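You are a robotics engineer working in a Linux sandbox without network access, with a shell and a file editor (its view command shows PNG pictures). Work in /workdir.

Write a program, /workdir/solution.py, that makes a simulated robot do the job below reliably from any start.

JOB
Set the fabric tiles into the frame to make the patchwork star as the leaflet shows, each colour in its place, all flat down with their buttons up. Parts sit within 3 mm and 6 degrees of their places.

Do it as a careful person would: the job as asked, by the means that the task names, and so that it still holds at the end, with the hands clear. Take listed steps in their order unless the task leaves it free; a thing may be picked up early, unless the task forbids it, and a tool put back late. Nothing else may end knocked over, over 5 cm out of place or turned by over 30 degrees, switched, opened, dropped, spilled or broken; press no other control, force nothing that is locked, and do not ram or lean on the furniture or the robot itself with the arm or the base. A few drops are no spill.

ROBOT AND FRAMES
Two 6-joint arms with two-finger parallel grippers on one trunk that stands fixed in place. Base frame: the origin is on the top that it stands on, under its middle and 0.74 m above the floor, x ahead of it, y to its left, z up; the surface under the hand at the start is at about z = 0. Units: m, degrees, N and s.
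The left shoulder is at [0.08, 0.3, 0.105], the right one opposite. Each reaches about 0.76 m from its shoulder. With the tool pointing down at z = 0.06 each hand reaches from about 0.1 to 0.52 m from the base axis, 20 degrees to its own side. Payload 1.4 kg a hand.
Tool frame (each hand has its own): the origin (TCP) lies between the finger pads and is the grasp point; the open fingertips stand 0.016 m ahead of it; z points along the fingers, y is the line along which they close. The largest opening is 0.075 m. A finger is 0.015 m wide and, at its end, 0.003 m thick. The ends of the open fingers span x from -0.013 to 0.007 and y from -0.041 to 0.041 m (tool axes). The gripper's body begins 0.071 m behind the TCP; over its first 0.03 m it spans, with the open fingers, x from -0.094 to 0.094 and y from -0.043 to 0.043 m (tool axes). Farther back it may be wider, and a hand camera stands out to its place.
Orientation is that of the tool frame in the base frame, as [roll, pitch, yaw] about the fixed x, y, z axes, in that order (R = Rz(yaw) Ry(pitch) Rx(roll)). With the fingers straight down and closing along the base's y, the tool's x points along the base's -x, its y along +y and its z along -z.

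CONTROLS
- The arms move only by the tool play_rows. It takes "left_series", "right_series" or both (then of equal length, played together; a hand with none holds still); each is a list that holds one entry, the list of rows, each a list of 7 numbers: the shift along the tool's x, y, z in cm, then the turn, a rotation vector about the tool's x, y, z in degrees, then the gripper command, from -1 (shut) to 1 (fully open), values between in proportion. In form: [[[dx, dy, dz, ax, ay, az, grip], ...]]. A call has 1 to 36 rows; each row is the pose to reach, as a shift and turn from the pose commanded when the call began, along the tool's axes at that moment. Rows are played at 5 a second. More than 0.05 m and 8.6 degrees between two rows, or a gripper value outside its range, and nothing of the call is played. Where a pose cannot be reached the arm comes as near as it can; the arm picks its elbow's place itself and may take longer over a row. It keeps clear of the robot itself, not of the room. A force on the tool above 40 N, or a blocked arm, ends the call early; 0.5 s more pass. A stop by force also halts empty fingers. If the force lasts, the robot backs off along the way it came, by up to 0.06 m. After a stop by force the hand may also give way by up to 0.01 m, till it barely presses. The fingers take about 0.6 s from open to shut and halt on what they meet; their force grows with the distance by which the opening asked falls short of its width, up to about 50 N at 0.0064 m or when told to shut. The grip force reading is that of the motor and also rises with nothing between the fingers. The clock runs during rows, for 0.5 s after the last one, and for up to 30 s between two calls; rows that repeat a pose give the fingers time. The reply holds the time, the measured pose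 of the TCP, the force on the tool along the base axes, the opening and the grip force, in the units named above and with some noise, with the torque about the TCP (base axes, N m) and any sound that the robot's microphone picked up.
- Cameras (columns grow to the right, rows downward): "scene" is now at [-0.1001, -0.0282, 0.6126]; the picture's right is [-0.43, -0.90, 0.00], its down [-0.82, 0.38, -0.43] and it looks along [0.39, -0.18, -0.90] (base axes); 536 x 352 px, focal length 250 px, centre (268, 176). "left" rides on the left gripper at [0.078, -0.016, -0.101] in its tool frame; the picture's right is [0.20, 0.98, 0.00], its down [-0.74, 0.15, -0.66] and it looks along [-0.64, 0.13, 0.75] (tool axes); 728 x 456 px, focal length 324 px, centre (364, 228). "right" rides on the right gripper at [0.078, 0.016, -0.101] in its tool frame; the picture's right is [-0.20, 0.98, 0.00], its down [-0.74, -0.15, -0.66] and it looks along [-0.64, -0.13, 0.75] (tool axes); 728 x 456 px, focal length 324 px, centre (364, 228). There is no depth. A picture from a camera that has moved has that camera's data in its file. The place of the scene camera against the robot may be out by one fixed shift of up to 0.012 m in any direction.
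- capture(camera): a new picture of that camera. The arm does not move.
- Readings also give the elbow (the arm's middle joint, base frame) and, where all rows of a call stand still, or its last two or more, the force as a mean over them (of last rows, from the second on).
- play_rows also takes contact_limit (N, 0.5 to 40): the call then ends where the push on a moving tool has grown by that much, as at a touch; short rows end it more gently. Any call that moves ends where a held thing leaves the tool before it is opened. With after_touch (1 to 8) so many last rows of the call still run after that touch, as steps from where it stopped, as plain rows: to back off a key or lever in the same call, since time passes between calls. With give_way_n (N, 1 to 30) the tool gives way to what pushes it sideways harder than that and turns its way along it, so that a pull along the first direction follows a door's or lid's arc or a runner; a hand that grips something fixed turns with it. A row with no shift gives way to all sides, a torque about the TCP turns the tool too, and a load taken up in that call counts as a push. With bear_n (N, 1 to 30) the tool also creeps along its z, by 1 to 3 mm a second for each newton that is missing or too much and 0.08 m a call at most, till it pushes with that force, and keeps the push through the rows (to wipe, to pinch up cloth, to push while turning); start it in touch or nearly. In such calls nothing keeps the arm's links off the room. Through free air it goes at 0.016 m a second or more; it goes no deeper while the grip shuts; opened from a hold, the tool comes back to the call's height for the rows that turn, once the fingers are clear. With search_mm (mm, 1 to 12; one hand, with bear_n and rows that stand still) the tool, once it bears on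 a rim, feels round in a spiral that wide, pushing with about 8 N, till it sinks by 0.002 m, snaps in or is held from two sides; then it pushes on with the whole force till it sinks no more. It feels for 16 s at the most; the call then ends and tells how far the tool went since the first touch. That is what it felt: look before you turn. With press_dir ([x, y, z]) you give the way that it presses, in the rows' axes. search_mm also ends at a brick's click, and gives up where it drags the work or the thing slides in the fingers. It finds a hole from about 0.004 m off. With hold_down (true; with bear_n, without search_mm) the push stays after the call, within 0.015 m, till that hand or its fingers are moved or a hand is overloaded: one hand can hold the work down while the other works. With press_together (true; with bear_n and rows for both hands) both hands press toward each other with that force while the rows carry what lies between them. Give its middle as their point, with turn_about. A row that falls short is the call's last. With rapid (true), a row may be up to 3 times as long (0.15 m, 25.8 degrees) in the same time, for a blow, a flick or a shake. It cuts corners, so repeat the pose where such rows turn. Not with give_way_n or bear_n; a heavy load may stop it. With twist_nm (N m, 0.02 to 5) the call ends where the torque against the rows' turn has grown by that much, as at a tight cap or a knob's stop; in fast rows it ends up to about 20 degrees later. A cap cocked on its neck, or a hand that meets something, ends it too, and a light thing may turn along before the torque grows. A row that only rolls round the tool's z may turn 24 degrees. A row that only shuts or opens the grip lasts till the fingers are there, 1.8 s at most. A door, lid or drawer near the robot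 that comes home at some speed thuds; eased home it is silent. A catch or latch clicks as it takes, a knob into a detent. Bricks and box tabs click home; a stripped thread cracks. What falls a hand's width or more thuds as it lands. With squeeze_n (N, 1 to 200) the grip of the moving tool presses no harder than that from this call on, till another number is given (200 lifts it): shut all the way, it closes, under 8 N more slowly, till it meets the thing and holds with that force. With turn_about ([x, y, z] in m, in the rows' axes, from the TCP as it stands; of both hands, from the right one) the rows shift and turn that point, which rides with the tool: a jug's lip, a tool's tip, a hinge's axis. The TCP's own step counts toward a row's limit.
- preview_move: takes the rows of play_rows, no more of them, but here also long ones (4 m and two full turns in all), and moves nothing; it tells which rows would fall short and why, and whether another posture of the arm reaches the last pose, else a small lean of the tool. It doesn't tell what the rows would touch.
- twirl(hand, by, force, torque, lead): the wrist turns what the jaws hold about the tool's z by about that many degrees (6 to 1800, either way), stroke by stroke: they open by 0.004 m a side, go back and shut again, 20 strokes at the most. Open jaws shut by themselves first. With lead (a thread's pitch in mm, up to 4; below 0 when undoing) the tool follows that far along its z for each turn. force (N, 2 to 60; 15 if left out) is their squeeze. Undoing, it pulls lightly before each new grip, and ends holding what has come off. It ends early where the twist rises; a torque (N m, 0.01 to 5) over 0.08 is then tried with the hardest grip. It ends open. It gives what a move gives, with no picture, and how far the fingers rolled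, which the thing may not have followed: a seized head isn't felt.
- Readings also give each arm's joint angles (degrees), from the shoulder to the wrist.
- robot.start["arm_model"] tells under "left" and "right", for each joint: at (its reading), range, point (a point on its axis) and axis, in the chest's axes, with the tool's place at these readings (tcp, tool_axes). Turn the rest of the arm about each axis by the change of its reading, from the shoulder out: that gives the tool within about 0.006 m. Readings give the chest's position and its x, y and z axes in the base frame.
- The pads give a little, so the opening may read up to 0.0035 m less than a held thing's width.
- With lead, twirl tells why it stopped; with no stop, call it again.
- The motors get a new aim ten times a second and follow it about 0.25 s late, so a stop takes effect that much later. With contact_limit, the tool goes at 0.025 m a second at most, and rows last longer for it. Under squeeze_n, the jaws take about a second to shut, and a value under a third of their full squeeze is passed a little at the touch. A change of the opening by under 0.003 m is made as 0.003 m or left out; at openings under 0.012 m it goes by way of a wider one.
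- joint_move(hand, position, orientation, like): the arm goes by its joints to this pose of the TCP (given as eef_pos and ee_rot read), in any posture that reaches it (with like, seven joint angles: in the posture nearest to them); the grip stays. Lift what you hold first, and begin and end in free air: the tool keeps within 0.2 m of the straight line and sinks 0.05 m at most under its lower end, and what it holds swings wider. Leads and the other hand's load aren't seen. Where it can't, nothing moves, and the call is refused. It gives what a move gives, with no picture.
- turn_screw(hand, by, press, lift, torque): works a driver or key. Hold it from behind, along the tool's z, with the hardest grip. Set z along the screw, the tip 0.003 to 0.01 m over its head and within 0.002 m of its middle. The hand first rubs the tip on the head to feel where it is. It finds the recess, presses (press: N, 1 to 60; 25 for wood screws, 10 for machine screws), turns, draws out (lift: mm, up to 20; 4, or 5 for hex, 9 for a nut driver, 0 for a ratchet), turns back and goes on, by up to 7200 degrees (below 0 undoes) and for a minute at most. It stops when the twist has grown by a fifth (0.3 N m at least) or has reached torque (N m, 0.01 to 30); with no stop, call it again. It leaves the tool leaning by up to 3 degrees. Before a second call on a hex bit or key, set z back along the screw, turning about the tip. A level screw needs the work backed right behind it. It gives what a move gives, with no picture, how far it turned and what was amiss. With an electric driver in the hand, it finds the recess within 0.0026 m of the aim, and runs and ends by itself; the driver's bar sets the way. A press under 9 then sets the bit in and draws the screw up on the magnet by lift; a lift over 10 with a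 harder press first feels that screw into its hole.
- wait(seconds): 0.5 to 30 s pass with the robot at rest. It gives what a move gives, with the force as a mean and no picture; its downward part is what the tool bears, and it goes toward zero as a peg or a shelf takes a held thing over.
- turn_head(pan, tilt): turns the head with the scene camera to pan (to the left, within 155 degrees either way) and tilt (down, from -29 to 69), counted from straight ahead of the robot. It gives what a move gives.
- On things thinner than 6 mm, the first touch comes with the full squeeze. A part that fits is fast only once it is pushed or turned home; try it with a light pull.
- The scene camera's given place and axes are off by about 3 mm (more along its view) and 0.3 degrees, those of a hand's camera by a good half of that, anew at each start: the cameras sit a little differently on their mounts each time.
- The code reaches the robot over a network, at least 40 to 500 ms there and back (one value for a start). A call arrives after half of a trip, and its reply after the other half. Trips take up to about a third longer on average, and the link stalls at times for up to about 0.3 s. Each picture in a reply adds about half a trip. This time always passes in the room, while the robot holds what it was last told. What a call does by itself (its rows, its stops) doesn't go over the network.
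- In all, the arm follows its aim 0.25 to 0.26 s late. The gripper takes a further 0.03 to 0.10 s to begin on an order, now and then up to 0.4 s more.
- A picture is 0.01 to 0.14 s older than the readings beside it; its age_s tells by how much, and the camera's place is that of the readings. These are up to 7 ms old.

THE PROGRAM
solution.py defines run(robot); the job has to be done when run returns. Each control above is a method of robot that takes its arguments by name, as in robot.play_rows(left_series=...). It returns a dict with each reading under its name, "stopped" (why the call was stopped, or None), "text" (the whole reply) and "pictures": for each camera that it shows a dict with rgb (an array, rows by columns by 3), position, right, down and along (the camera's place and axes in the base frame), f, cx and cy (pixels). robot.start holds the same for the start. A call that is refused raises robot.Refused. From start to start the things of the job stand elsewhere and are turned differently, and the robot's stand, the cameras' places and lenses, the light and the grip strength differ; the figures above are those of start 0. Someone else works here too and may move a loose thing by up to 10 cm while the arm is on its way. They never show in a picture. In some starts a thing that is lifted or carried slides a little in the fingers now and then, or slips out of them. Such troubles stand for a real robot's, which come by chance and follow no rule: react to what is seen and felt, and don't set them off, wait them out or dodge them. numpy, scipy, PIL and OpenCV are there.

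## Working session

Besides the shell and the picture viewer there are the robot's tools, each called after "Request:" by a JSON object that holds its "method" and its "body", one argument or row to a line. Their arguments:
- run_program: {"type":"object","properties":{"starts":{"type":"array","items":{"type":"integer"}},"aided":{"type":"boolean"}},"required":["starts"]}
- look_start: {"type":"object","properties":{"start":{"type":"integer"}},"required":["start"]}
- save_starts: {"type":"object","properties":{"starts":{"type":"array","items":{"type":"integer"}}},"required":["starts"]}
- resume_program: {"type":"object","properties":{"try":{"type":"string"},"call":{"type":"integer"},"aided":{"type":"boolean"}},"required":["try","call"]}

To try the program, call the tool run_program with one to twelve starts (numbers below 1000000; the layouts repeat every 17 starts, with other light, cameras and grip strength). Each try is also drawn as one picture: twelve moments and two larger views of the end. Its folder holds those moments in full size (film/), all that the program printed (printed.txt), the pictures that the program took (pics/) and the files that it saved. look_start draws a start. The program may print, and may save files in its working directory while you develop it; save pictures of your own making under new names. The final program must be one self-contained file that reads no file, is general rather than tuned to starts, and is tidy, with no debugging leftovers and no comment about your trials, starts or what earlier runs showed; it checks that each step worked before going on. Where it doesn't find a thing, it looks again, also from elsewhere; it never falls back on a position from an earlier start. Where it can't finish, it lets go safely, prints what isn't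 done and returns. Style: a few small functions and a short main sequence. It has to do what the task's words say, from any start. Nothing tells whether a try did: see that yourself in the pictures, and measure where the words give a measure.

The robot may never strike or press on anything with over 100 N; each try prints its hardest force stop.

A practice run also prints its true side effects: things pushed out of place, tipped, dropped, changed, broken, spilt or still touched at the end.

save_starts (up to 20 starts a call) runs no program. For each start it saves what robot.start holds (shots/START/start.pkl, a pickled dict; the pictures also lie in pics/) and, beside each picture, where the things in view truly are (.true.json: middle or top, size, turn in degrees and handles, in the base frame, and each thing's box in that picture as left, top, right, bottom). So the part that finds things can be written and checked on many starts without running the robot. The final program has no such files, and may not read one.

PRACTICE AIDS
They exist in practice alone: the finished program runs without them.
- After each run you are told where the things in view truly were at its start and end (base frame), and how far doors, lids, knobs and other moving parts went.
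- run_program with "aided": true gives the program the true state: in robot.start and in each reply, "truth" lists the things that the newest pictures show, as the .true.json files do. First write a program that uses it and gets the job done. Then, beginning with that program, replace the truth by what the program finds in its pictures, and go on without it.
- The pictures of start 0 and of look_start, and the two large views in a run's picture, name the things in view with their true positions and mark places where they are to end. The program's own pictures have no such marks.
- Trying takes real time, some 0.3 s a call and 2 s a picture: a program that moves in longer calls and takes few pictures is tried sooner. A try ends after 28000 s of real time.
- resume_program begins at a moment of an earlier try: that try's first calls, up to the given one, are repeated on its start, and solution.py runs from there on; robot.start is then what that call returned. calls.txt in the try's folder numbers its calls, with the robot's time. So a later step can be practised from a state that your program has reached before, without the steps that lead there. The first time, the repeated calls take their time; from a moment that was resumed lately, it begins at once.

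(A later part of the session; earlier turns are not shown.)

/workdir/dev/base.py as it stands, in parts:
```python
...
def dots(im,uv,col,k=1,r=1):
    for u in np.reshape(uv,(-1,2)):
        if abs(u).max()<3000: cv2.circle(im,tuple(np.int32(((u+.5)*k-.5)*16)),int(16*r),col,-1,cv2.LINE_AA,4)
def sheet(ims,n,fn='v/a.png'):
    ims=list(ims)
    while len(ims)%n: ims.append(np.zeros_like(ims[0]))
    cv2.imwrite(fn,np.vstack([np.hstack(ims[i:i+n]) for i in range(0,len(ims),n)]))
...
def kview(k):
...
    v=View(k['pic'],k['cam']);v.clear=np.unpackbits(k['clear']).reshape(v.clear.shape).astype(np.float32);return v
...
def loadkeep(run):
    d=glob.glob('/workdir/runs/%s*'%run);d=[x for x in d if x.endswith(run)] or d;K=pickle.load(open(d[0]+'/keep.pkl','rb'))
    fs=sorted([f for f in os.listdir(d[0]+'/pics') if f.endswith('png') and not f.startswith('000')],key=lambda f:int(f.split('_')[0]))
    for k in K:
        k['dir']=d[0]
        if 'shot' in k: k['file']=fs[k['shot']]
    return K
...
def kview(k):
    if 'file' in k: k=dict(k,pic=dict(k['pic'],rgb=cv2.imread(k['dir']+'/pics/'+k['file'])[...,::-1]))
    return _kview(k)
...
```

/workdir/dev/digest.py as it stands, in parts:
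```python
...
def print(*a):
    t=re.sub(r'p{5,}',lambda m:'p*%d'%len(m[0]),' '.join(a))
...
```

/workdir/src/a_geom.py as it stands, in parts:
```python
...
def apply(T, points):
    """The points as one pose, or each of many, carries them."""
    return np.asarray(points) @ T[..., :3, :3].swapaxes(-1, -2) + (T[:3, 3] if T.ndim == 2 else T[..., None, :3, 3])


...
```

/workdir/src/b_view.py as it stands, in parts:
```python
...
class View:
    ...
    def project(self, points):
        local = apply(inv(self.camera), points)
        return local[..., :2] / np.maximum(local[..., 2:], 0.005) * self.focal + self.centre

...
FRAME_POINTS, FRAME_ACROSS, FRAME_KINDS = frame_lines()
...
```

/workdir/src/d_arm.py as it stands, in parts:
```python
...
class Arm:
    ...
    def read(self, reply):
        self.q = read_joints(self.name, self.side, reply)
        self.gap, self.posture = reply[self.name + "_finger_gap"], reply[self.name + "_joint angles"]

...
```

```bash
cd /workdir && cat src/e_job.py
```

```text
# ---------------------------------------------------------------- the workbench

class Bench:
    """The arms and what is known of the table: the frame, its filled places, and where loose tiles were seen."""

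    def __init__(self, robot):
        self.robot, self.calibration = robot, Calibration()
        self.arms = [Arm(robot, name, self.calibration) for name in ("left", "right")]
        self.filled, self.frame_known, self.leads = set(), False, {colour: [] for colour in PLACES}

    def places(self, colour, filled=False):
        """The colour's open (or filled) places by their numbers, as poses of a tile."""
        return {k: self.calibration.frame() @ place for k, place in enumerate(PLACES[colour])
                if ((colour, k) in self.filled) == filled}

    def clear_for(self, arm=None):
        for other in self.arms:
            if other is not arm:
                other.park()

    def overview(self):
        self.clear_for(None)
        picture = self.robot.capture(camera="scene")["pictures"]["scene"]
        view = View(picture, camera_pose(picture)).without([solid for arm in self.arms for solid in arm.solids()], 1)
        keep("scene", view)
        return view

    def see_frame(self, arm, view, hidden=()):
        """Learns from the frame in a hand's view, and gives its pose as it stands in that view."""
        tiles = [apply(place, SHAPES[colour].plateau) for colour in PLACES
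                 for place in self.places(colour, filled=True).values()]
        seen = self.calibration.update(arm, view.without(tiles, 0).without(hidden, 4))
        if seen is None:
            keep("lost", view, F=self.calibration.frame())
            self.frame_known = False
            raise Trouble("the frame isn't where it was")
        return view.camera @ seen


def find_frame(bench):
    """Finds the frame from the head, then measures it, and both arms' errors, with the hands' cameras."""
    for pan in (0, -25, 25):
        bench.robot.turn_head(pan=pan, tilt=58)
        found = spot_frame(bench.overview())
        if found:
            break
    else:
        raise Trouble("the frame isn't in view")
    x, y, yaw = found
    debug("spot_frame", found, _M)
    bench.robot.turn_head(pan=float(np.arctan2(y, 0.4) / DEG), tilt=58)
    bench.calibration.guess_frame(x, y, yaw)
    for arm in sorted(bench.arms, key=lambda arm: -arm.side * y):
        arm.table_middle = y if arm.table_middle is None else arm.table_middle
        bench.clear_for(arm)
        for turn, lean in ((0, 0), (-80, 0), (0, 20), (80, 0), (30, -15)):
            view = look_at(arm, bench.calibration.frame()[:3, 3], turn, lean, height=0.1, slant=36)
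            bench.see_frame(arm, view)
            keep("frame", view, F=bench.calibration.frame())
    bench.frame_known = True


# ---------------------------------------------------------------- planning

PINCH = np.array([-0.002, 0.0, 0.011])
FINGERTIP = np.array([[0.005, 0, 0.018], [-0.003, 0, 0.018]])
HOVER = 0.017


def grasp(turn, lean):
    """The tool's pose, in a tile's axes, when it holds the button with its fingertips on the fabric."""
    R = rot("z", turn) @ rot("y", -lean) @ FINGERS_DOWN
    height = THICKNESS - (R[..., 2, :] @ (FINGERTIP - PINCH).T).min(-1)
    return pose(R, height[..., None] * UP - R @ PINCH)


GRASPS = grasp(*np.mgrid[0:360:15, -40:81:5].reshape(2, -1) * DEG)


def viewpoints(arm, point, turn, lean, height, slant):
    """Tool poses that see a point so many degrees off the tool's axis, ahead of the fingers,
    and how far each is from having it in the middle with the wanted turn and lean."""
    way = point - arm_foot(arm.side)
    wish = grasp(np.arctan2(way[1], way[0]) + turn * DEG, lean * DEG)
    turns, leans, aside = np.mgrid[0:360:15, -20:41:10, -0.9:1:0.3].reshape(3, -1)
    R = grasp(turns * DEG, leans * DEG)[:, :3, :3]
    eyes, sights = R @ arm.mount[:3, 3], R @ [-np.tan(slant * DEG), 0, 1] + aside[:, None] * R[:, :, 1]
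    distances = (height + eyes[:, 2] - point[2]) / np.maximum(-sights[:, 2], 0.1)
    poses = pose(R, point - distances[:, None] * sights - eyes)
    costs = norm(R - wish[:3, :3], axis=(1, 2)) ** 2 + 3 * aside ** 2 + 0.02 * arm.joints_for(poses)[:, 5] ** 2
    return poses, np.where(in_range(arm.joints_for(poses)) & (arm.room(poses) > 0.015), costs, np.inf)


def look_at(arm, point, turn=0, lean=0, height=0.08, slant=18):
    poses, costs = viewpoints(arm, point, turn, lean, height, slant)
    arm.opening = OPEN
    arm.travel(poses[arm.choose(poses, costs)])
    return arm.look()


def seats(bench, colour):
    """Each open place of the colour in each turn that fits: the places' numbers, and the tile's poses in the frame."""
    options = [(k, PLACES[colour][k] @ turn) for k in bench.places(colour) for turn in SHAPES[colour].turns]
    return [k for k, _ in options], np.array([seat for _, seat in options])


def seating_efforts(bench, arm, colour, holds):
    """The effort of each seat with each way to hold the tile. A hand that leans much can't see the cell."""
    tools = bench.calibration.frame() @ seats(bench, colour)[1][:, None] @ holds
    return np.where((tilt(tools) > 157 * DEG) & (tools[..., 2, 0] < 0.2), arm.effort(tools), np.inf)


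def grasp_efforts(bench, arm, colour, T):
    """For each grasp, the effort of picking a tile up and seating it, or of setting it down on the way."""
    seating = seating_efforts(bench, arm, colour, GRASPS).min(0)
    return arm.effort(T @ GRASPS) + np.minimum(seating, 6 + 10 * (np.pi - tilt(GRASPS)) ** 2)


def lying_flat(T):
    return pose(rot("z", np.arctan2(T[1, 0], T[0, 0])), T[:3, 3])


# ---------------------------------------------------------------- finding tiles

# Where a hand looks round its foot: azimuth, reach, and the hand's turn.
SWEEP = [(0, 0.42, 0), (35, 0.44, 0), (70, 0.36, 0), (90, 0.2, 80), (35, 0.16, 80), (-20, 0.16, 80), (-75, 0.18, 80),
         (-40, 0.4, 0)]


def loose_spots(bench, view, colour):
    """Where loose tiles of the colour seem to lie on the table, the likeliest first."""
    seated = [apply(place, SHAPES[colour].middle) for place in bench.places(colour, filled=True).values()]
    return [spot for _, spot in sorted(tile_spots(view, colour), key=lambda found: -found[0])
            if (aside := abs(spot[1] - bench.arms[0].table_middle)) < 0.6 and spot[0] < (0.6 if aside > 0.24 else 0.512)
            and norm(spot) > 0.065 and all(norm((spot - middle)[:2]) > 0.025 for middle in seated)]


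def survey(bench):
    """Yields views of the whole table: first the head's, then the hands'."""
    yield bench.overview()
    for arm in sorted(bench.arms, key=lambda arm: -arm.side * arm.table_middle):
        for azimuth, reach, turn in SWEEP:
            point = arm_foot(arm.side) + reach * rot("z", arm.side * azimuth * DEG)[:, 0]
            point[1] = np.clip(point[1], arm.table_middle - 0.52, arm.table_middle + 0.52)
            with suppress(Trouble):
                bench.clear_for(arm)
                view = look_at(arm, point, arm.side * turn, lean=10, height=0.14)
                keep("sweep", view)
                yield view


def sightings(bench, colour):
    """Yields places to look for a tile of the colour, and notes those of the other colours for later."""
    for view in survey(bench):
        for other, leads in bench.leads.items():
            leads += [spot for spot in loose_spots(bench, view, other) if all(norm(spot - lead) > 0.03 for lead in leads)
                      and norm((spot - view.camera[:3, 3])[:2]) < 1.5 * view.camera[2, 3]]
        while bench.leads[colour]:
            yield bench.leads[colour].pop(0)


def measure(bench, arm, colour, spot, view):
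    """The tile at a spot, from one view if that is plain, else from three; None if there is none."""
    in_frame = abs(apply(inv(bench.calibration.frame()), spot)[:2]).max() < FRAME_HALF
    views, ground = [view], 0.013 if in_frame else 0.004
    tiles = [find_tile(views, colour, spot, ground, FLAT)]
    if tiles[0].share < 0.75 or tiles[0].support < 12 or tilt(tiles[0].pose) > 5 * DEG:
        views += [look_at(arm, spot, turn, lean=10) for turn in (-60, 60)]
        tiles = [find_tile(views, colour, spot, ground, rests) for rests in (FLAT, SLOPING)]
        if max(tile.share for tile in tiles) < 0.7:
            tiles.append(find_tile(views, colour, spot, ground, SHAPES[colour].tipped))
    tile = tiles[np.argmax([tile.support * 0.9 ** k for k, tile in enumerate(tiles)])]
    debug("examine", ["%d %.2f %.2f %d" % (t.support, t.share, t.cover, tilt(t.pose) / DEG) for t in tiles], true_miss(tile.pose, colour))
    for view in views: keep("examine", view, col=colour, T=tile.pose, spot=spot)
    return tile if tile.share > 0.5 and tile.support > 5 else None


def examine(bench, arm, colour, spot):
    """The loose tile of the colour at or near a spot, as the arm's camera sees it; None if there is none."""
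    for _ in range(2):
        view = look_at(arm, spot)
        nearest = min(loose_spots(bench, view, colour), key=lambda other: norm(other - spot), default=None)
        if nearest is None or norm(nearest - spot) > 0.15:
            keep("none", view, col=colour, T=pose(p=spot))
            return None
        spot, moved = nearest, norm(nearest - spot)
        if moved < 0.025:
            break
    bench.leads[colour] = [lead for lead in bench.leads[colour] if norm(lead - spot) > 0.03]
    return measure(bench, arm, colour, spot, view)


# ---------------------------------------------------------------- handling tiles

FRESH_GRIP = np.r_[0.003, 0.0015, 0.0002, np.array([0.3, 0.4, 4]) * DEG]
CARRIED_GRIP = np.r_[0.0006, 0.0005, 0.0004, np.array([0.3, 0.7, 2]) * DEG]
SLIPPED_GRIP = np.r_[0.002, 0.0005, 0.003, np.array([0.5, 6, 8]) * DEG]


def see_load(arm, view, looseness):
    """The held tile as a view shows it, if it may have shifted and turned about that far in the fingers."""
    colour, held = arm.load
    turned = np.kron(np.eye(2), held[:3, :3].T)
    turned[:3, 3:] = held[:3, :3].T @ np.cross(held[:3, 3] - PINCH, np.eye(3))
    tile = Tile(view, colour, arm.tool @ held, turned @ np.diag(looseness) ** 2 @ turned.T)
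    debug("load %.2f %.2f %d" % (tile.share, tile.cover, tile.support), mm(inv(arm.tool) @ tile.pose @ inv(held) @ pose(p=PINCH))[:3] - PINCH * 1000, mm(inv(arm.tool) @ tile.pose @ inv(held))[3:], arm.gap)
    return tile


def pick_up(bench, arm, tile):
    """Takes a tile by its button, with the fingertips set down on its fabric."""
    level = tilt(tile.pose) < 5 * DEG
    T = lying_flat(tile.pose) if level else tile.pose
    hold = GRASPS[arm.choose(T @ GRASPS, grasp_efforts(bench, arm, tile.colour, T))]
    jaws = (T @ hold)[:3, 1]
    way = unit(jaws * jaws[2] - UP)
    debug("grasp", np.arcsin(-hold[2, 0]) / DEG, arm.joints_for(tile.pose @ hold) / DEG, arm.room(T @ hold))

    def wanted():
        nonlocal tile
        view = arm.look()
        before = tile
        tile = tile.refit(view)
        debug("refit %.2f %.2f" % (tile.share, tile.cover), true_miss(tile.pose, tile.colour))
        keep("refit", view, col=tile.colour, T=tile.pose, prior=before.pose, spread=before.spread)
        if tile.cover < 0.1:
            raise Trouble("the tile isn't where it was")
        return shifted((lying_flat(tile.pose) if level else tile.pose) @ hold, -HOVER * way)

    above = shifted(T @ hold, -(HOVER + 0.006) * way)
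    arm.travel(shifted(above, -0.008 * way))
    arm.touch(arm.align(above, way, wanted, 0.002), way, HOVER)
    arm.grip(0)
    if not 0.009 < arm.gap < 0.017:
        keep("missed", arm.look(), col=tile.colour, T=tile.pose)
        raise Trouble("the fingers missed the button")
    arm.load = tile.colour, shifted(inv(hold), np.median(arm.overhangs) * UP)
    view = arm.look()
    tile = see_load(arm, view, FRESH_GRIP * [1, 1, 1, 1, 1 if level else 4, 1])
    keep("shut", view, col=tile.colour, T=tile.pose, tool=arm.tool, prior=arm.load[1], level=level, side=arm.side)
    arm.load = tile.colour, inv(arm.tool) @ tile.pose
    if not -0.009 < apply(arm.load[1], BUTTON.corners.mean(0))[0] < 0.0035:
        arm.load = None
        raise Trouble("the fingers hold only the button's rim")


def let_go(arm):
    arm.grip(0.027)
    arm.load = None
    arm.follow(straight(arm.tool, arm.tool @ pose(p=-0.02 * UP), 0.007))


def seat_tile(bench, arm, seat):
    """Lines the held tile up over its cell and lowers it in, till it is felt to rest on the frame's floor."""
    colour, held = arm.load

    def wanted():
        nonlocal held
        view, tool = arm.look(), arm.tool
        tile, slipped = see_load(arm, view, CARRIED_GRIP), see_load(arm, view, SLIPPED_GRIP)
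        tile = slipped if slipped.support > 1.3 * tile.support + 1 else tile
        keep("over", view, col=colour, T=tile.pose, tool=tool, F=bench.calibration.frame(), S=seat, prior=arm.load[1], side=arm.side)
        if tile.cover < 0.1:
            raise Trouble("the tile isn't in the hand as it was")
        held = inv(tool) @ tile.pose
        frame = bench.see_frame(arm, view, [apply(tile.pose, tile.shape.hull)])
        return arm.tool @ inv(tool) @ shifted(frame @ seat, HOVER * UP) @ inv(held)

    for _ in range(3):
        above = shifted(bench.calibration.frame() @ seat, (HOVER + 0.007) * UP) @ inv(held)
        arm.travel(shifted(above, 0.008 * UP))
        above = arm.align(above, -UP, wanted, 0.0012)
        if arm.touch(above, -UP, HOVER) < HOVER - 0.002:
            debug("unwiggled %.1f" % (((above - arm.tool)[2, 3] - HOVER) * 1000))
            arm.wiggle()
        short = HOVER - (above - arm.tool)[2, 3]
        debug("sunk %.1f" % (-short * 1000), true_seat(bench.calibration.frame(), seat, colour))
        if abs(short) < 0.004:
            arm.overhangs.append(np.median(arm.overhangs) + (held - arm.load[1])[2, 3] + short)
            break
    let_go(arm)


def lies_at(tile, place):
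    corners = tile.shape.hull
    return norm(apply(inv(place) @ tile.pose @ tile.shape.turns, corners) - corners, axis=2).max(1).min() < 0.005


def check_place(bench, arm, colour, k):
    """Looks whether the tile lies flat in its place. If not, opens the place again and gives where to look."""
    spot = apply(bench.calibration.frame() @ PLACES[colour][k], SHAPES[colour].middle)
    view = look_at(arm, spot, arm.q[5] / DEG, lean=10)
    place = bench.see_frame(arm, view) @ PLACES[colour][k]
    tile = Tile(view, colour, place, spread_of(0.003, 0.0003, 5, 5))
    debug("CHECK %.2f %.2f %d" % (tile.share, tile.cover, tile.support), mm(inv(place) @ tile.pose), true_seat(bench.calibration.frame(), PLACES[colour][k], colour))
    keep("check", view, col=colour, T=tile.pose, F=bench.calibration.frame(), S=PLACES[colour][k], place=place)
    if tile.share < 0.4:
        tile = measure(bench, arm, colour, spot, view)
    floor = view.project(apply(place, SHAPES[colour].patches[:, :3] * [0.7, 0.7, 1]))
    if lies_at(tile, place) if tile else sample(view.colours["floor"], floor[None]).mean() < 0.5:
        return None
    bench.filled.remove((colour, k))
    return spot


def resting_poses(bench, arm):
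    """Tool poses that would lay the held tile on a free spot, and the cost of each."""
    colour, held = arm.load
    shape, view = SHAPES[colour], bench.overview()
    rooms = [cv2.distanceTransform(np.uint8(cv2.medianBlur(from_above(view, name), 3) > 0.5), cv2.DIST_L2, 5)
             for name in ("wood", "board")]
    spots = (GRID * [1, 1, 0] + (rooms[1] > 0)[..., None] * 0.008 * UP)[::4, ::4].reshape(-1, 3)
    spare = np.minimum(np.maximum(*rooms)[::4, ::4].ravel() * GRID_STEP, norm(spots, axis=1) - 0.08) - shape.radius
    goals = np.array([place[:3, 3] for place in bench.places(colour).values()])
    taker = min((arm_foot(side) for side in (1, -1)), key=lambda foot: norm(goals - foot, axis=1).min())
    costs = np.exp((0.025 - spare) / 0.008) + sum(((norm(spots - foot, axis=1) - 0.32) / 0.12) ** 4
                                                  for foot in (taker, arm_foot(arm.side)))
    best, tools = np.argsort(costs)[:60], pose(GRASPS[tilt(GRASPS) > 130 * DEG][:, :3, :3])
    tools = tools[np.argsort(tilt(tools @ held))[:240]]
    tools = shifted(tools, -(tools @ held)[:, :3, 3] * [1, 1, 0] - apply(tools @ held, shape.hull)[..., 2:].min(1) * UP)
    poses = shifted(tools, spots[best, None])
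    return poses.reshape(-1, 4, 4), (costs[best, None] + arm.effort(poses) + 30 * tilt(tools @ held) ** 2).ravel()


def set_down(bench, arm):
    """Lays the held tile on a free spot from where an arm can take it to its place. Gives that spot."""
    poses, costs = resting_poses(bench, arm)
    above = shifted(poses[arm.choose(poses, costs)], 0.014 * UP)
    debug("set down", costs.min(), above[:3, 3], tilt(above @ arm.load[1]) / DEG)
    arm.travel(shifted(above, 0.008 * UP))
    arm.touch(arm.align(above, -UP, lambda: above, 0.004), -UP, 0.01)
    spot = apply(arm.tool @ arm.load[1], SHAPES[arm.load[0]].middle)
    let_go(arm)
    return spot


# ---------------------------------------------------------------- the job

def advance(bench, arm, colour, spot):
    """Moves the tile at a spot one stage toward its place. Gives where it lies then, or None when that is all."""
    tile = examine(bench, arm, colour, spot)
    if tile is None:
        return None
    for k, place in bench.places(colour).items():
        if lies_at(tile, place) and tilt(tile.pose) < 4 * DEG:
            bench.filled.add((colour, k))
            return check_place(bench, arm, colour, k)
    pick_up(bench, arm, tile)
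    efforts = seating_efforts(bench, arm, colour, inv(arm.load[1]))
    if efforts.min() > 7:
        return set_down(bench, arm)
    k, seat = (options[efforts.argmin()] for options in seats(bench, colour))
    debug("seat", k, efforts.min(), arm.joints_for(bench.calibration.frame() @ seat @ inv(arm.load[1])) / DEG)
    seat_tile(bench, arm, seat)
    bench.filled.add((colour, k))
    return check_place(bench, arm, colour, k)


def recover(bench, arm, spot):
    """Gets the arm back to rest with empty fingers. Gives where the tile it worked on should be."""
    for _ in range(3 if arm.load else 0):
        with suppress(Trouble):
            spot = arm.tool[:3, 3] * [1, 1, 0] + THICKNESS * UP
            arm.grip(0)
            if arm.gap > 0.009:
                spot = set_down(bench, arm)
            break
    if not arm.parked:
        with suppress(Trouble):
            let_go(arm)
    arm.park()
    return spot


def bring_home(bench, colour, spot):
    """Works at the tile near a spot till it is in a place, isn't found, or has failed too often."""
    setbacks = 0
    for _ in range(7):
        lying = pose(p=spot * [1, 1, 0.3])
        arm = min(bench.arms, key=lambda arm: min(grasp_efforts(bench, arm, colour, lying).min(), 99)
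                  + norm(spot - arm_foot(arm.side)) + setbacks * arm.random.random())
        debug("=====", colour, arm.name, spot)
        try:
            if not bench.frame_known:
                find_frame(bench)
            bench.clear_for(arm)
            arm.setbacks = setbacks
            spot = advance(bench, arm, colour, spot)
        except Trouble as trouble:
            debug("TROUBLE", trouble)
            spot = recover(bench, arm, spot)
        setbacks += 1
        if spot is None or not bench.places(colour):
            return


def set_colour(bench, colour):
    for _ in range(3):
        for spot in sightings(bench, colour):
            bring_home(bench, colour, spot)
            if not bench.places(colour):
                return


def run(robot):
    bench = Bench(robot)
    for _ in range(4):
        with suppress(Trouble):
            find_frame(bench)
            break
    if bench.frame_known:
        for colour in PLACES:
            set_colour(bench, colour)
    bench.clear_for(None)
    missing = [f"{len(bench.places(colour))} {colour}" for colour in PLACES if bench.places(colour)]
    print(f"Tiles not in place: {', '.join(missing)}." if missing else "The star is complete.")
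```

```bash
cd /workdir && cat dev/base.py dev/spy.py dev/show.py dev/digest.py dev/mock.py dev/lines.sh; ls runs; ls runs/017_start16
```

```text
import glob,pickle,time,sys
for _f in sorted(glob.glob('/workdir/src/*.py')): exec(compile(open(_f).read(),_f,'exec'))
np.set_printoptions(precision=2,suppress=True,linewidth=170)
class A0: pass
def debug(*a): pass
def keep(*a,**k): pass
def fake(l,mount=None):
    a=A0();a.name=l['arm'];a.side=1 if a.name=='left' else -1
    r=l['r'] if 'r' in l else l['rs'][2]
    a.q=read_joints(a.name,a.side,r);a.aim=inverse(a.side,l['cmd']);a.gap=r[a.name+'_finger_gap']
    a.mount=mount if mount is not None else inv(forward(a.side,a.q))@camera_pose(l['pic'])
    return a
def mm(T): v=twist(T);return np.r_[v[:3]*1000,v[3:]/DEG]
def dots(im,uv,col,k=1,r=1):
    for u in np.reshape(uv,(-1,2)):
        if abs(u).max()<3000: cv2.circle(im,tuple(np.int32(((u+.5)*k-.5)*16)),int(16*r),col,-1,cv2.LINE_AA,4)
def sheet(ims,n,fn='v/a.png'):
    ims=list(ims)
    while len(ims)%n: ims.append(np.zeros_like(ims[0]))
    cv2.imwrite(fn,np.vstack([np.hstack(ims[i:i+n]) for i in range(0,len(ims),n)]))
def truepose(t):
    h=t['size'][0]/2;n=t['name'];off=0
    if 'triangle' in n: off=-h+((.046 if 'small' in n else .06505)*INRADIUS-.002)
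    return pose(rot('z',t['yaw']*DEG),t['centre'])@pose(p=(off,off,-.012))
def kview(k):
    if 'clear' not in k: return View(k['pic'],k['cam']).without(gripper_solids(k['tool'],k['gap']) if k['arm'] else (),5)
    v=View(k['pic'],k['cam']);v.clear=np.unpackbits(k['clear']).reshape(v.clear.shape).astype(np.float32);return v
def overlay(v,col,T,half=70,size=390,F=None,txt='',gamma=.75):
    c=v.project(apply(T,SHAPES[col].middle));z=size/(2*half)
    M=np.array([[z,0,(half-c[0])*z],[0,z,(half-c[1])*z]])
    im=cv2.warpAffine((255*(v.rgb[...,::-1]/255)**gamma).astype(np.uint8),M,(size,size),flags=cv2.INTER_CUBIC)
    d=lambda P,col:dots(im,v.project(P)*z+M[:,2],col,1,.9)
    for a,b in ((SHAPES[col],BUTTON),(BUTTON,SHAPES[col])):
        P,n,cr,up=visible_edges(v,T,a,b);d(apply(T,P[~cr]),(255,255,255));d(apply(T,P[cr]),(255,0,255))
    if F is not None: d(apply(F,FRAME_POINTS),(0,255,0))
    cv2.putText(im,txt,(3,14),0,.45,(0,255,255),1);return im
import os
if os.path.exists('/workdir/v/a.png'): os.remove('/workdir/v/a.png')
def loadkeep(run):
    d=glob.glob('/workdir/runs/%s*'%run);d=[x for x in d if x.endswith(run)] or d;K=pickle.load(open(d[0]+'/keep.pkl','rb'))
    fs=sorted([f for f in os.listdir(d[0]+'/pics') if f.endswith('png') and not f.startswith('000')],key=lambda f:int(f.split('_')[0]))
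    for k in K:
        k['dir']=d[0]
        if 'shot' in k: k['file']=fs[k['shot']]
    return K
_kview=kview
def kview(k):
    if 'file' in k: k=dict(k,pic=dict(k['pic'],rgb=cv2.imread(k['dir']+'/pics/'+k['file'])[...,::-1]))
    return _kview(k)
_NAMES=dict(red='large square',blue='small square',cream='large tri',teal='small tri',yellow='small tri')
def true_in_view(k,v,T=None):
    """true tile pose in the view's (calibrated) axes, by way of the frame"""
    T=k['T'] if T is None else T
    fs=[t for t in k['truth'] or [] if 'frame' in t['name']];ts=[t for t in k['truth'] or [] if t['name'].startswith(_NAMES[k['col']])]
    if not fs or not ts: return None
    v=v.without([apply(T,SHAPES[k['col']].hull)],4)
    F,_,fits=fit_frame(v,k['F'],spread_of(.0015,.0015,.5,.5))
    y=fs[0]['yaw']*DEG;y+=np.pi/2*round((np.arctan2(F[1,0],F[0,0])-y)/(np.pi/2))
    G=F@inv(pose(rot('z',y),[*fs[0]['centre'][:2],0]))
    t=min(ts,key=lambda t:norm((G@truepose(t)-T)[:3,3]));X=G@truepose(t)
    X=min((X@s for s in SHAPES[k['col']].turns),key=lambda X:norm(X-T))
    return (X,t['tilt']) if norm((X-T)[:3,3])<.015 else None
import pickle as _pickle, os as _os
np.set_printoptions(precision=2,suppress=True,linewidth=200)
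_LOG=open('debug.txt','w');_KEEP=[];_ST=dict(n=0,clock=0,truth=None,ids={},shots=0)
_REC=[]
def debug(*a): print('[%d %.0f]'%(_ST['n'],_ST['clock']),*a,file=_LOG,flush=True)
def mm(T): v=twist(T);return np.r_[v[:3]*1000,v[3:]/DEG]
def keep(tag,view,**kw):
    _KEEP.append(dict(tag=tag,n=_ST['n'],shot=_ST['ids'][view.rgb[::40,::40].astype(np.uint8).tobytes()],pic=dict(f=view.focal,cx=view.centre[0]+.5,cy=view.centre[1]+.5),cam=view.camera.copy(),clear=np.packbits(view.clear>0),truth=_ST['truth'],**kw))
def truepose(t):
    h=t['size'][0]/2;n=t['name'];off=0
    if 'triangle' in n: off=-h+((.046 if 'small' in n else .06505)*INRADIUS-.002)
    return pose(rot('z',t['yaw']*DEG),t['centre'])@pose(p=(off,off,-.012))
_NAMES=dict(red='large square',blue='small square',cream='large tri',teal='small tri',yellow='small tri')
def true_miss(T,col):
    ts=[t for t in _ST['truth'] or [] if t['name'].startswith(_NAMES[col])]
    if not ts: return ''
    t=min(ts,key=lambda t:norm(t['centre']-T[:3,3]));X=truepose(t);sym=360/len(SHAPES[col].turns)
    return 'vs true %s yaw %.0f tilt %.0f/%d'%((T-X)[:3,3].round(4)*1000,(np.arctan2(T[1,0],T[0,0])/DEG-t['yaw']+sym/2)%sym-sym/2,tilt(T)/DEG,t['tilt'])
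def true_seat(F,S,col):
    fs=[t for t in _ST['truth'] or [] if 'frame' in t['name']]
    if not fs: return ''
    y=fs[0]['yaw']*DEG;y+=np.pi/2*round((np.arctan2(F[1,0],F[0,0])-y)/(np.pi/2))
    return true_miss(pose(rot('z',y),[*fs[0]['centre'][:2],0])@S,col)+' F%s %s'%(fs[0]['centre'][:2],fs[0]['yaw'])
class Spy:
    def __init__(s,r): s.r=r;s.start=r.start;s.Refused=r.Refused;_ST['truth']=r.start.get('truth')
    def __getattr__(s,k):
        def f(**kw):
            if _ST['clock']>2400 or _os.path.exists('/workdir/STOP'): raise RuntimeError('cut')
            try: o=getattr(s.r,k)(**kw)
            except s.Refused as e: debug('REFUSED',k,e);raise
            _ST['n']+=1;_ST['clock']=o.get('clock',_ST['clock'])
            if k=='preview_move':
                if 'every row' not in o['text']: debug('preview',o['text'][:150])
                return o
            _ST['last']=o
            if k=='capture': _ST['ids'][o['pictures'][kw['camera']]['rgb'][::40,::40].tobytes()]=_ST['shots'];_ST['shots']+=1
            if 'truth' in o: _ST['truth']=o['truth']
            x=[l for l in o['text'].split('\n') if not l.startswith(('clock','left_','right_','chest','head pan','taken','stops so')) and 'joints allow' not in l]
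            if x or o.get('stopped'): debug('TEXT',k,x)
            return o
        return f
_run=run
def run(robot):
    try: _run(Spy(robot))
    finally: _pickle.dump(_KEEP,open('keep.pkl','wb'));_pickle.dump(_REC,open('rec.pkl','wb'))
_play=Arm.play
def _logged(self,aims,**o):
    before=(self.aim,self.q)
    try: _play(self,aims,**o)
    finally: _REC.append((_ST['n'],self.side,before,np.array(aims),self.q))
Arm.play=_logged
exec(open('/workdir/dev/base.py').read())
# show.py run tags|n,n,n [half] [size] [cols]
K=loadkeep(sys.argv[1]);sel=sys.argv[2].split(',');half=int(sys.argv[3]) if len(sys.argv)>3 else 75;size=int(sys.argv[4]) if len(sys.argv)>4 else 310
ims=[]
for k in K:
    if k['tag'] in sel or str(k['n']) in sel:
        v=kview(k);txt='%s %d %s'%(k['tag'],k['n'],k.get('col',''))
        if half and 'T' in k: ims.append(overlay(v,k['col'],k['T'],half*(2 if k['col']=='red' else 1),size,k.get('F'),txt))
        elif not half:
            im=np.ascontiguousarray((v.rgb[...,::-1]*(.6+.4*v.clear[...,None])).astype(np.uint8))
            if 'T' in k: dots(im,v.project(apply(k['T'],SHAPES[k['col']].hull)),(255,0,255),1,1.5)
            if 'F' in k: dots(im,v.project(apply(k['F'],FRAME_POINTS)),(0,255,0))
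            im=cv2.resize(im,(size,size*456//728),interpolation=cv2.INTER_AREA);cv2.putText(im,txt,(3,14),0,.45,(0,255,255),1);ims.append(im)
n=min(len(ims),1560//size);sheet(ims[:n*(3 if half else 4)],n)
import sys,re,glob
_print=print
def print(*a):
    t=re.sub(r'p{5,}',lambda m:'p*%d'%len(m[0]),' '.join(a))
    if not re.fullmatch(r'\d+ \d+s \w+ . \S+ E\([^)]*\)p*( down| s-?[01]\.\d C(\.[6-9].|\.00))|',t): _print(t)
for run in sys.argv[1:]:
  for d in sorted(glob.glob('/workdir/runs/'+run)):
    print('##',d);cur=''
    for l in open(d+'/debug.txt'):
        n,t,r=re.match(r'\[(\d+) (\d+)\] (.*)',l).groups()
        if r.startswith('====='):
            print(cur);w=r.replace('[','').replace(']','').split();cur='%s %ss %s %s %s,%s'%(n,t,w[1],w[2][0],w[3],w[4])
        elif r.startswith('examine'): cur+=' E('+'|'.join('%s %s %s'%(a,b[1:] if b[0]=='0' else b,d) for a,b,c,d in (x.split() for x in re.findall(r"'([^']*)'",r)))+')'
        elif r.startswith('sunk'): cur+=' s'+r.split()[1]
        elif r.startswith('CHECK'): cur+=' C'+r.split()[1][1:]
        elif r.startswith('TROUBLE'): cur+=' T%s:'%n+r[8:50]
        elif r.startswith('set down'): cur+=' down'
        elif r.startswith('preview'): cur+='p'
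        elif r.startswith(('TEXT','REFUSED')): cur+=' X%s:'%n+re.sub(r'.*approached as far as the arm can.*?: .*?: ','',r[15:])[:45]
        elif r.startswith('spot_frame'): cur+=' FRAME'
    print(cur)
exec(open('/workdir/dev/base.py').read())
import json
class R:
    class Refused(Exception): pass
    def preview_move(s,**k): return dict(text='')
def mock(s):
    th={}
    for f in glob.glob(f'/workdir/shots/{s}/pics/*.true.json'):
        for t in json.load(open(f))['things']: th[tuple(t['centre'])]=t
    fr=[t for t in th.values() if 'frame' in t['name']][0]
    r=R();r.start=pickle.load(open(f'/workdir/shots/{s}/start.pkl','rb'));b=Bench(r);b.calibration.guess_frame(*fr['centre'][:2],fr['yaw']*DEG)
    for a in b.arms: a.table_middle=fr['centre'][1];a.gap=OPEN
    return b,list(th.values())
# lines.sh run from to
awk -v a=$2 -v b=$3 '{n=substr($1,2)+0} n>=a && n<=b' /workdir/runs/$1/debug.txt | sed 's/hand would fall short: //; s/(1 is at the shoulder)//; s/the arm would meet the robot.s//' | cut -c1-${4:-150}
002_start1
003_start4
004_start10
004_start22
004_start4
004_start9
005_start4
006_start4
007_start4
008_start14
008_start21
008_start29
008_start3
008_start7
008_start8
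009_start4
010_start4
011_start38
011_start4
012_start4
013_start4
014_start4
015_start4
015_start8
016_start4
017_start1
017_start12
017_start14
017_start16
017_start4
017_start8
calls.txt
debug.txt
film
film.png
keep.pkl
pics
printed.txt
rec.pkl
solution.py
```

```bash
cd /workdir && python3 dev/digest.py '017_start16' | cut -c1-180 | head -70
```

```text
## /workdir/runs/017_start16
 FRAME
233 384s yellow l -0.02,0.49p
237 393s yellow l -0.02,0.43
240 395s yellow l -0.02,0.4
243 398s yellow l -0.02,0.53
294 491s cream r 0.39,-0.25 E(62 .96 3) T306:the fingers hold only the button's rim
310 517s cream r 0.39,-0.25 E(59 .93 3) T322:the fingers hold only the button's rim
380 633s cream r 0.6,-0.46 X388:['stops so far: 1', 'stopped in row 16 (right T388:stopped in row 16 (right hand): the arm wa X389:['stops so far: 1'] X390:['stops so far: 1'] X391
392 658s cream r 0.6,-0.46 X394:['stops so far: 1'] X397:['stops so far: 1'] X400:['stops so far: 1'] E(-1 .30 4|3 .46 26|5 .53 91) T401:the arm can't get there X402:['stops so far
405 685s cream r 0.6,-0.46 X407:['stops so far: 1']
408 690s cream l 0.07,0.21 X409:['stops so far: 1'] X410: ['stops so far: 1'] X412:['stops so far: 1'] X415:['stops so far: 1']
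416 706s cream l 0.03,0.21 X418:['stops so far: 1']
419 713s cream l 0.51,0.5 X421:['stops so far: 1'] E(41 .76 2) X424:['stops so far: 1'] X425:['stops so far: 1'] X427:['stops so far: 1'] X429:['stops so far: 1'] X430:['stops so f
442 753s cream l 0.44,0.45 X444:['stops so far: 1'] E(68 .93 0) X447:['stops so far: 1'] X448:['stops so far: 1'] X450:['stops so far: 1'] X452:['stops so far: 1'] X453:['stops so 
468 802s blue r 0.26,-0.31 X470:['stops so far: 1'] E(36 .84 1) X473:['stops so far: 1'] X474:['stops so far: 1'] X476:['stops so far: 1'] X477:['stops so far: 1'] X479:['stops so 
489 836s blue l 0.31,0.29 X490:['stops so far: 1'] X491: ['stops so far: 1'] X493:['stops so far: 1'] E(45 .90 1) X496:['stops so far: 1'] X497:['stops so far: 1'] X499:['stops so 
512 872s blue r 0.31,-0.14 X513:['stops so far: 1'] X514: ['stops so far: 1'] X516:['stops so far: 1'] E(40 .89 1) X519:['stops so far: 1'] X520:['stops so far: 1'] X522:['stops so
537 912s blue l 0.17,0.4 X538:['stops so far: 1'] X539: ['stops so far: 1'] X541:['stops so far: 1'] E(44 1.00 1) X544:['stops so far: 1'] X545:['stops so far: 1'] X547:['stops so 
566 971s blue l -0.02,0.6 X567:['stops so far: 1'] FRAME X569:['stops so far: 1'] X571:['stops so far: 1'] T572:the frame isn't where it was X573:['stops so far: 1'] X574:['stops s
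576 986s blue l -0.02,0.6 X577:['stops so far: 1'] FRAME X579:['stops so far: 1'] X581:['stops so far: 1'] T582:the frame isn't where it was X583:['stops so far: 1'] X584:['stops s
586 1001s blue l -0.02,0.6 X587:['stops so far: 1'] FRAME X589:['stops so far: 1'] X591:['stops so far: 1'] T592:the frame isn't where it was X593:['stops so far: 1'] X594:['stops 
596 1016s blue l -0.02,0.6 X597:['stops so far: 1'] FRAME X599:['stops so far: 1'] X601:['stops so far: 1'] T602:the frame isn't where it was X603:['stops so far: 1'] X604:['stops 
606 1030s blue l -0.02,0.6 X607:['stops so far: 1'] FRAME X609:['stops so far: 1'] X611:['stops so far: 1'] T612:the frame isn't where it was X613:['stops so far: 1'] X614:['stops 
616 1046s blue l -0.02,0.6 X617:['stops so far: 1'] FRAME X619:['stops so far: 1'] X621:['stops so far: 1'] T622:the frame isn't where it was X623:['stops so far: 1'] X624:['stops 
635 1072s blue l -0.02,0.6 X636:['stops so far: 1'] X637:['stops so far: 1'] X638: ['stops so far: 1'] FRAME X640:['stops so far: 1'] X642:['stops so far: 1'] T643:the frame isn't 
647 1092s blue l -0.02,0.6 X648:['stops so far: 1'] FRAME X650:['stops so far: 1'] X652:['stops so far: 1'] T653:the frame isn't where it was X654:['stops so far: 1'] X655:['stops 
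657 1107s blue l -0.02,0.6 X658:['stops so far: 1'] FRAME X660:['stops so far: 1'] X662:['stops so far: 1'] T663:the frame isn't where it was X664:['stops so far: 1'] X665:['stops 
667 1121s blue l -0.02,0.6 X668:['stops so far: 1'] FRAME X670:['stops so far: 1'] X672:['stops so far: 1'] T673:the frame isn't where it was X674:['stops so far: 1'] X675:['stops 
677 1136s blue l -0.02,0.6 X678:['stops so far: 1'] FRAME X680:['stops so far: 1'] X682:['stops so far: 1'] T683:the frame isn't where it was X684:['stops so far: 1'] X685:['stops 
687 1151s blue l -0.02,0.6 X688:['stops so far: 1'] FRAME X690:['stops so far: 1'] X692:['stops so far: 1'] T693:the frame isn't where it was X694:['stops so far: 1'] X695:['stops 
697 1166s blue l -0.02,0.6 X698:['stops so far: 1'] FRAME X700:['stops so far: 1'] X702:['stops so far: 1'] T703:the frame isn't where it was X704:['stops so far: 1'] X705:['stops 
710 1188s blue l -0.02,0.6 X711:['stops so far: 1'] X712:['stops so far: 1'] X713: ['stops so far: 1'] FRAME X715:['stops so far: 1'] X717:['stops so far: 1'] T718:the frame isn't 
722 1212s blue l -0.02,0.6 X723:['stops so far: 1'] FRAME X725:['stops so far: 1'] X727:['stops so far: 1'] T728:the frame isn't where it was X729:['stops so far: 1'] X730:['stops 
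732 1226s blue l -0.02,0.6 X733:['stops so far: 1'] FRAME X735:['stops so far: 1'] X737:['stops so far: 1'] T738:the frame isn't where it was X739:['stops so far: 1'] X740:['stops 
742 1241s blue l -0.02,0.6 X743:['stops so far: 1'] FRAME X745:['stops so far: 1'] X747:['stops so far: 1'] T748:the frame isn't where it was X749:['stops so far: 1'] X750:['stops 
752 1256s blue l -0.02,0.6 X753:['stops so far: 1'] FRAME X755:['stops so far: 1'] X757:['stops so far: 1'] T758:the frame isn't where it was X759:['stops so far: 1'] X760:['stops 
762 1271s blue l -0.02,0.6 X763:['stops so far: 1'] FRAME X765:['stops so far: 1'] X767:['stops so far: 1'] T768:the frame isn't where it was X769:['stops so far: 1'] X770:['stops 
772 1286s blue l -0.02,0.6 X773:['stops so far: 1'] FRAME X775:['stops so far: 1'] X777:['stops so far: 1'] T778:the frame isn't where it was X779:['stops so far: 1'] X780:['stops 
832 1372s blue l -0.02,0.6 X833:['stops so far: 1'] X834:['stops so far: 1'] X835: ['stops so far: 1'] FRAME X837:['stops so far: 1'] X839:['stops so far: 1'] T840:the frame isn't 
844 1392s blue l -0.02,0.6 X845:['stops so far: 1'] FRAME X847:['stops so far: 1'] X849:['stops so far: 1'] T850:the frame isn't where it was X851:['stops so far: 1'] X852:['stops 
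854 1407s blue l -0.02,0.6 X855:['stops so far: 1'] FRAME X857:['stops so far: 1'] X859:['stops so far: 1'] T860:the frame isn't where it was X861:['stops so far: 1'] X862:['stops 
864 1422s blue l -0.02,0.6 X865:['stops so far: 1'] FRAME X867:['stops so far: 1'] X869:['stops so far: 1'] T870:the frame isn't where it was X871:['stops so far: 1'] X872:['stops 
874 1436s blue l -0.02,0.6 X875:['stops so far: 1'] FRAME X877:['stops so far: 1'] X879:['stops so far: 1'] T880:the frame isn't where it was X881:['stops so far: 1'] X882:['stops 
884 1451s blue l -0.02,0.6 X885:['stops so far: 1'] FRAME X887:['stops so far: 1'] X889:['stops so far: 1'] T890:the frame isn't where it was X891:['stops so far: 1'] X892:['stops 
894 1466s blue l -0.02,0.6 X895:['stops so far: 1'] FRAME X897:['stops so far: 1'] X899:['stops so far: 1'] T900:the frame isn't where it was X901:['stops so far: 1'] X902:['stops 
907 1488s blue l -0.02,0.59 X908:['stops so far: 1'] X909:['stops so far: 1'] X910: ['stops so far: 1'] FRAME X912:['stops so far: 1'] X914:['stops so far: 1'] T915:the frame isn't
919 1512s blue l -0.02,0.59 X920:['stops so far: 1'] FRAME X922:['stops so far: 1'] X924:['stops so far: 1'] T925:the frame isn't where it was X926:['stops so far: 1'] X927:['stops
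929 1527s blue l -0.02,0.59 X930:['stops so far: 1'] FRAME X932:['stops so far: 1'] X934:['stops so far: 1'] T935:the frame isn't where it was X936:['stops so far: 1'] X937:['stops
939 1542s blue l -0.02,0.59 X940:['stops so far: 1'] FRAME X942:['stops so far: 1'] X944:['stops so far: 1'] T945:the frame isn't where it was X946:['stops so far: 1'] X947:['stops
949 1556s blue l -0.02,0.59 X950:['stops so far: 1'] FRAME X952:['stops so far: 1'] X954:['stops so far: 1'] T955:the frame isn't where it was X956:['stops so far: 1'] X957:['stops
959 1571s blue l -0.02,0.59 X960:['stops so far: 1'] FRAME X962:['stops so far: 1'] X964:['stops so far: 1'] T965:the frame isn't where it was X966:['stops so far: 1'] X967:['stops
969 1585s blue l -0.02,0.59 X970:['stops so far: 1'] FRAME X972:['stops so far: 1'] X974:['stops so far: 1'] T975:the frame isn't where it was X976:['stops so far: 1'] X977:['stops
1029 1672s blue l -0.02,0.6 X1030:['stops so far: 1'] X1031:['stops so far: 1'] X1032: ['stops so far: 1'] FRAME X1034:['stops so far: 1'] X1036:['stops so far: 1'] T1037:the frame
1041 1692s blue l -0.02,0.6 X1042:['stops so far: 1'] FRAME X1044:['stops so far: 1'] X1046:['stops so far: 1'] T1047:the frame isn't where it was X1048:['stops so far: 1'] X1049:[
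1051 1706s blue l -0.02,0.6 X1052:['stops so far: 1'] FRAME X1054:['stops so far: 1'] X1056:['stops so far: 1'] T1057:the frame isn't where it was X1058:['stops so far: 1'] X1059:[
1061 1721s blue l -0.02,0.6 X1062:['stops so far: 1'] FRAME X1064:['stops so far: 1'] X1066:['stops so far: 1'] T1067:the frame isn't where it was X1068:['stops so far: 1'] X1069:[
1071 1736s blue l -0.02,0.6 X1072:['stops so far: 1'] FRAME X1074:['stops so far: 1'] X1076:['stops so far: 1'] T1077:the frame isn't where it was X1078:['stops so far: 1'] X1079:[
1081 1751s blue l -0.02,0.6 X1082:['stops so far: 1'] FRAME X1084:['stops so far: 1'] X1086:['stops so far: 1'] T1087:the frame isn't where it was X1088:['stops so far: 1'] X1089:[
1091 1765s blue l -0.02,0.6 X1092:['stops so far: 1'] FRAME X1094:['stops so far: 1'] X1096:['stops so far: 1'] T1097:the frame isn't where it was X1098:['stops so far: 1'] X1099:[
1104 1788s blue l -0.02,0.6 X1105:['stops so far: 1'] X1106:['stops so far: 1'] X1107: ['stops so far: 1'] FRAME X1109:['stops so far: 1'] X1111:['stops so far: 1'] T1112:the frame
1116 1811s blue l -0.02,0.6 X1117:['stops so far: 1'] FRAME X1119:['stops so far: 1'] X1121:['stops so far: 1'] T1122:the frame isn't where it was X1123:['stops so far: 1'] X1124:[
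1126 1826s blue l -0.02,0.6 X1127:['stops so far: 1'] FRAME X1129:['stops so far: 1'] X1131:['stops so far: 1'] T1132:the frame isn't where it was X1133:['stops so far: 1'] X1134:[
1136 1840s blue l -0.02,0.6 X1137:['stops so far: 1'] FRAME X1139:['stops so far: 1'] X1141:['stops so far: 1'] T1142:the frame isn't where it was X1143:['stops so far: 1'] X1144:[
1146 1855s blue l -0.02,0.6 X1147:['stops so far: 1'] FRAME X1149:['stops so far: 1'] X1151:['stops so far: 1'] T1152:the frame isn't where it was X1153:['stops so far: 1'] X1154:[
1156 1869s blue l -0.02,0.6 X1157:['stops so far: 1'] FRAME X1159:['stops so far: 1'] X1161:['stops so far: 1'] T1162:the frame isn't where it was X1163:['stops so far: 1'] X1164:[
1166 1884s blue l -0.02,0.6 X1167:['stops so far: 1'] FRAME X1169:['stops so far: 1'] X1171:['stops so far: 1'] T1172:the frame isn't where it was X1173:['stops so far: 1'] X1174:[
```

```bash
cd /workdir && sed -i "s/elif r.startswith(('TEXT','REFUSED')):/elif r.startswith(('TEXT','REFUSED')) and not re.fullmatch(r\"TEXT \\\\w+ \\\\['stops so far: \\\\d+'\\\\]\",r):/" dev/digest.py && grep -n "frame 0\." runs/017_start16/debug.txt | awk '{print $1,$4,$6}' | sed 's/.*\[//' | awk '$1<600' | tr '\n' ';' ; echo; OMP_NUM_THREADS=1 python3 - <<'E'
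exec(open('/workdir/dev/base.py').read())
for r in (4,16,14,8,1,12):
    K=loadkeep('017_start%d'%r)
    print(r,[k['n'] for k in K if k['tag']=='lost'][:5])
E
```

```text
10 0.91 282;13 0.92 306;16 0.90 277;19 0.97 284;22 0.96 317;27 0.98 293;30 0.96 328;33 0.98 266;36 0.96 314;39 0.97 317;55 0.97 227;57 0.96 228;63 0.97 220;79 0.97 259;81 0.97 258;87 0.97 275;104 0.94 179;106 0.96 170;112 0.93 161;129 0.96 156;131 0.91 164;137 0.99 151;165 0.95 188;167 0.96 185;173 0.92 183;191 0.96 243;193 0.97 244;199 0.89 259;225 0.93 249;227 0.92 243;233 0.91 250;259 0.88 177;261 0.85 177;267 0.84 153;283 0.85 178;285 0.82 165;291 0.84 140;347 0.93 188;349 0.89 171;355 0.87 201;372 0.80 146;374 0.83 138;380 0.84 122;434 0.99 96;436 0.97 106;442 0.72 153;457 0.93 159;459 0.92 163;465 0.87 168;481 0.91 118;483 0.85 102;489 0.86 148;504 0.71 123;506 0.73 119;512 0.74 149;527 0.78 139;529 0.76 129;531 0.76 128;537 0.78 134;552 0.46 110;572 0.23 196;582 0.19 159;592 0.21 159;
4 [594]
16 [552, 572, 582, 592, 602]
14 [22]
8 []
1 []
12 []
```

```bash
cd /workdir && OMP_NUM_THREADS=1 python3 - <<'E'
exec(open('/workdir/dev/base.py').read())
ims=[]
for r,ns in ((16,(552,572,582)),(4,(594,))):
    K=loadkeep('017_start%d'%r)
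    for k in K:
        if k['tag']=='lost' and k['n'] in ns:
            v=kview(k);im=np.ascontiguousarray(v.rgb[...,::-1].astype(np.uint8))
            dots(im,v.project(apply(k['F'],FRAME_POINTS)),(0,255,0),1,.7);ims.append(im)
sheet(ims,2)
E
```

```text
(no output)
```

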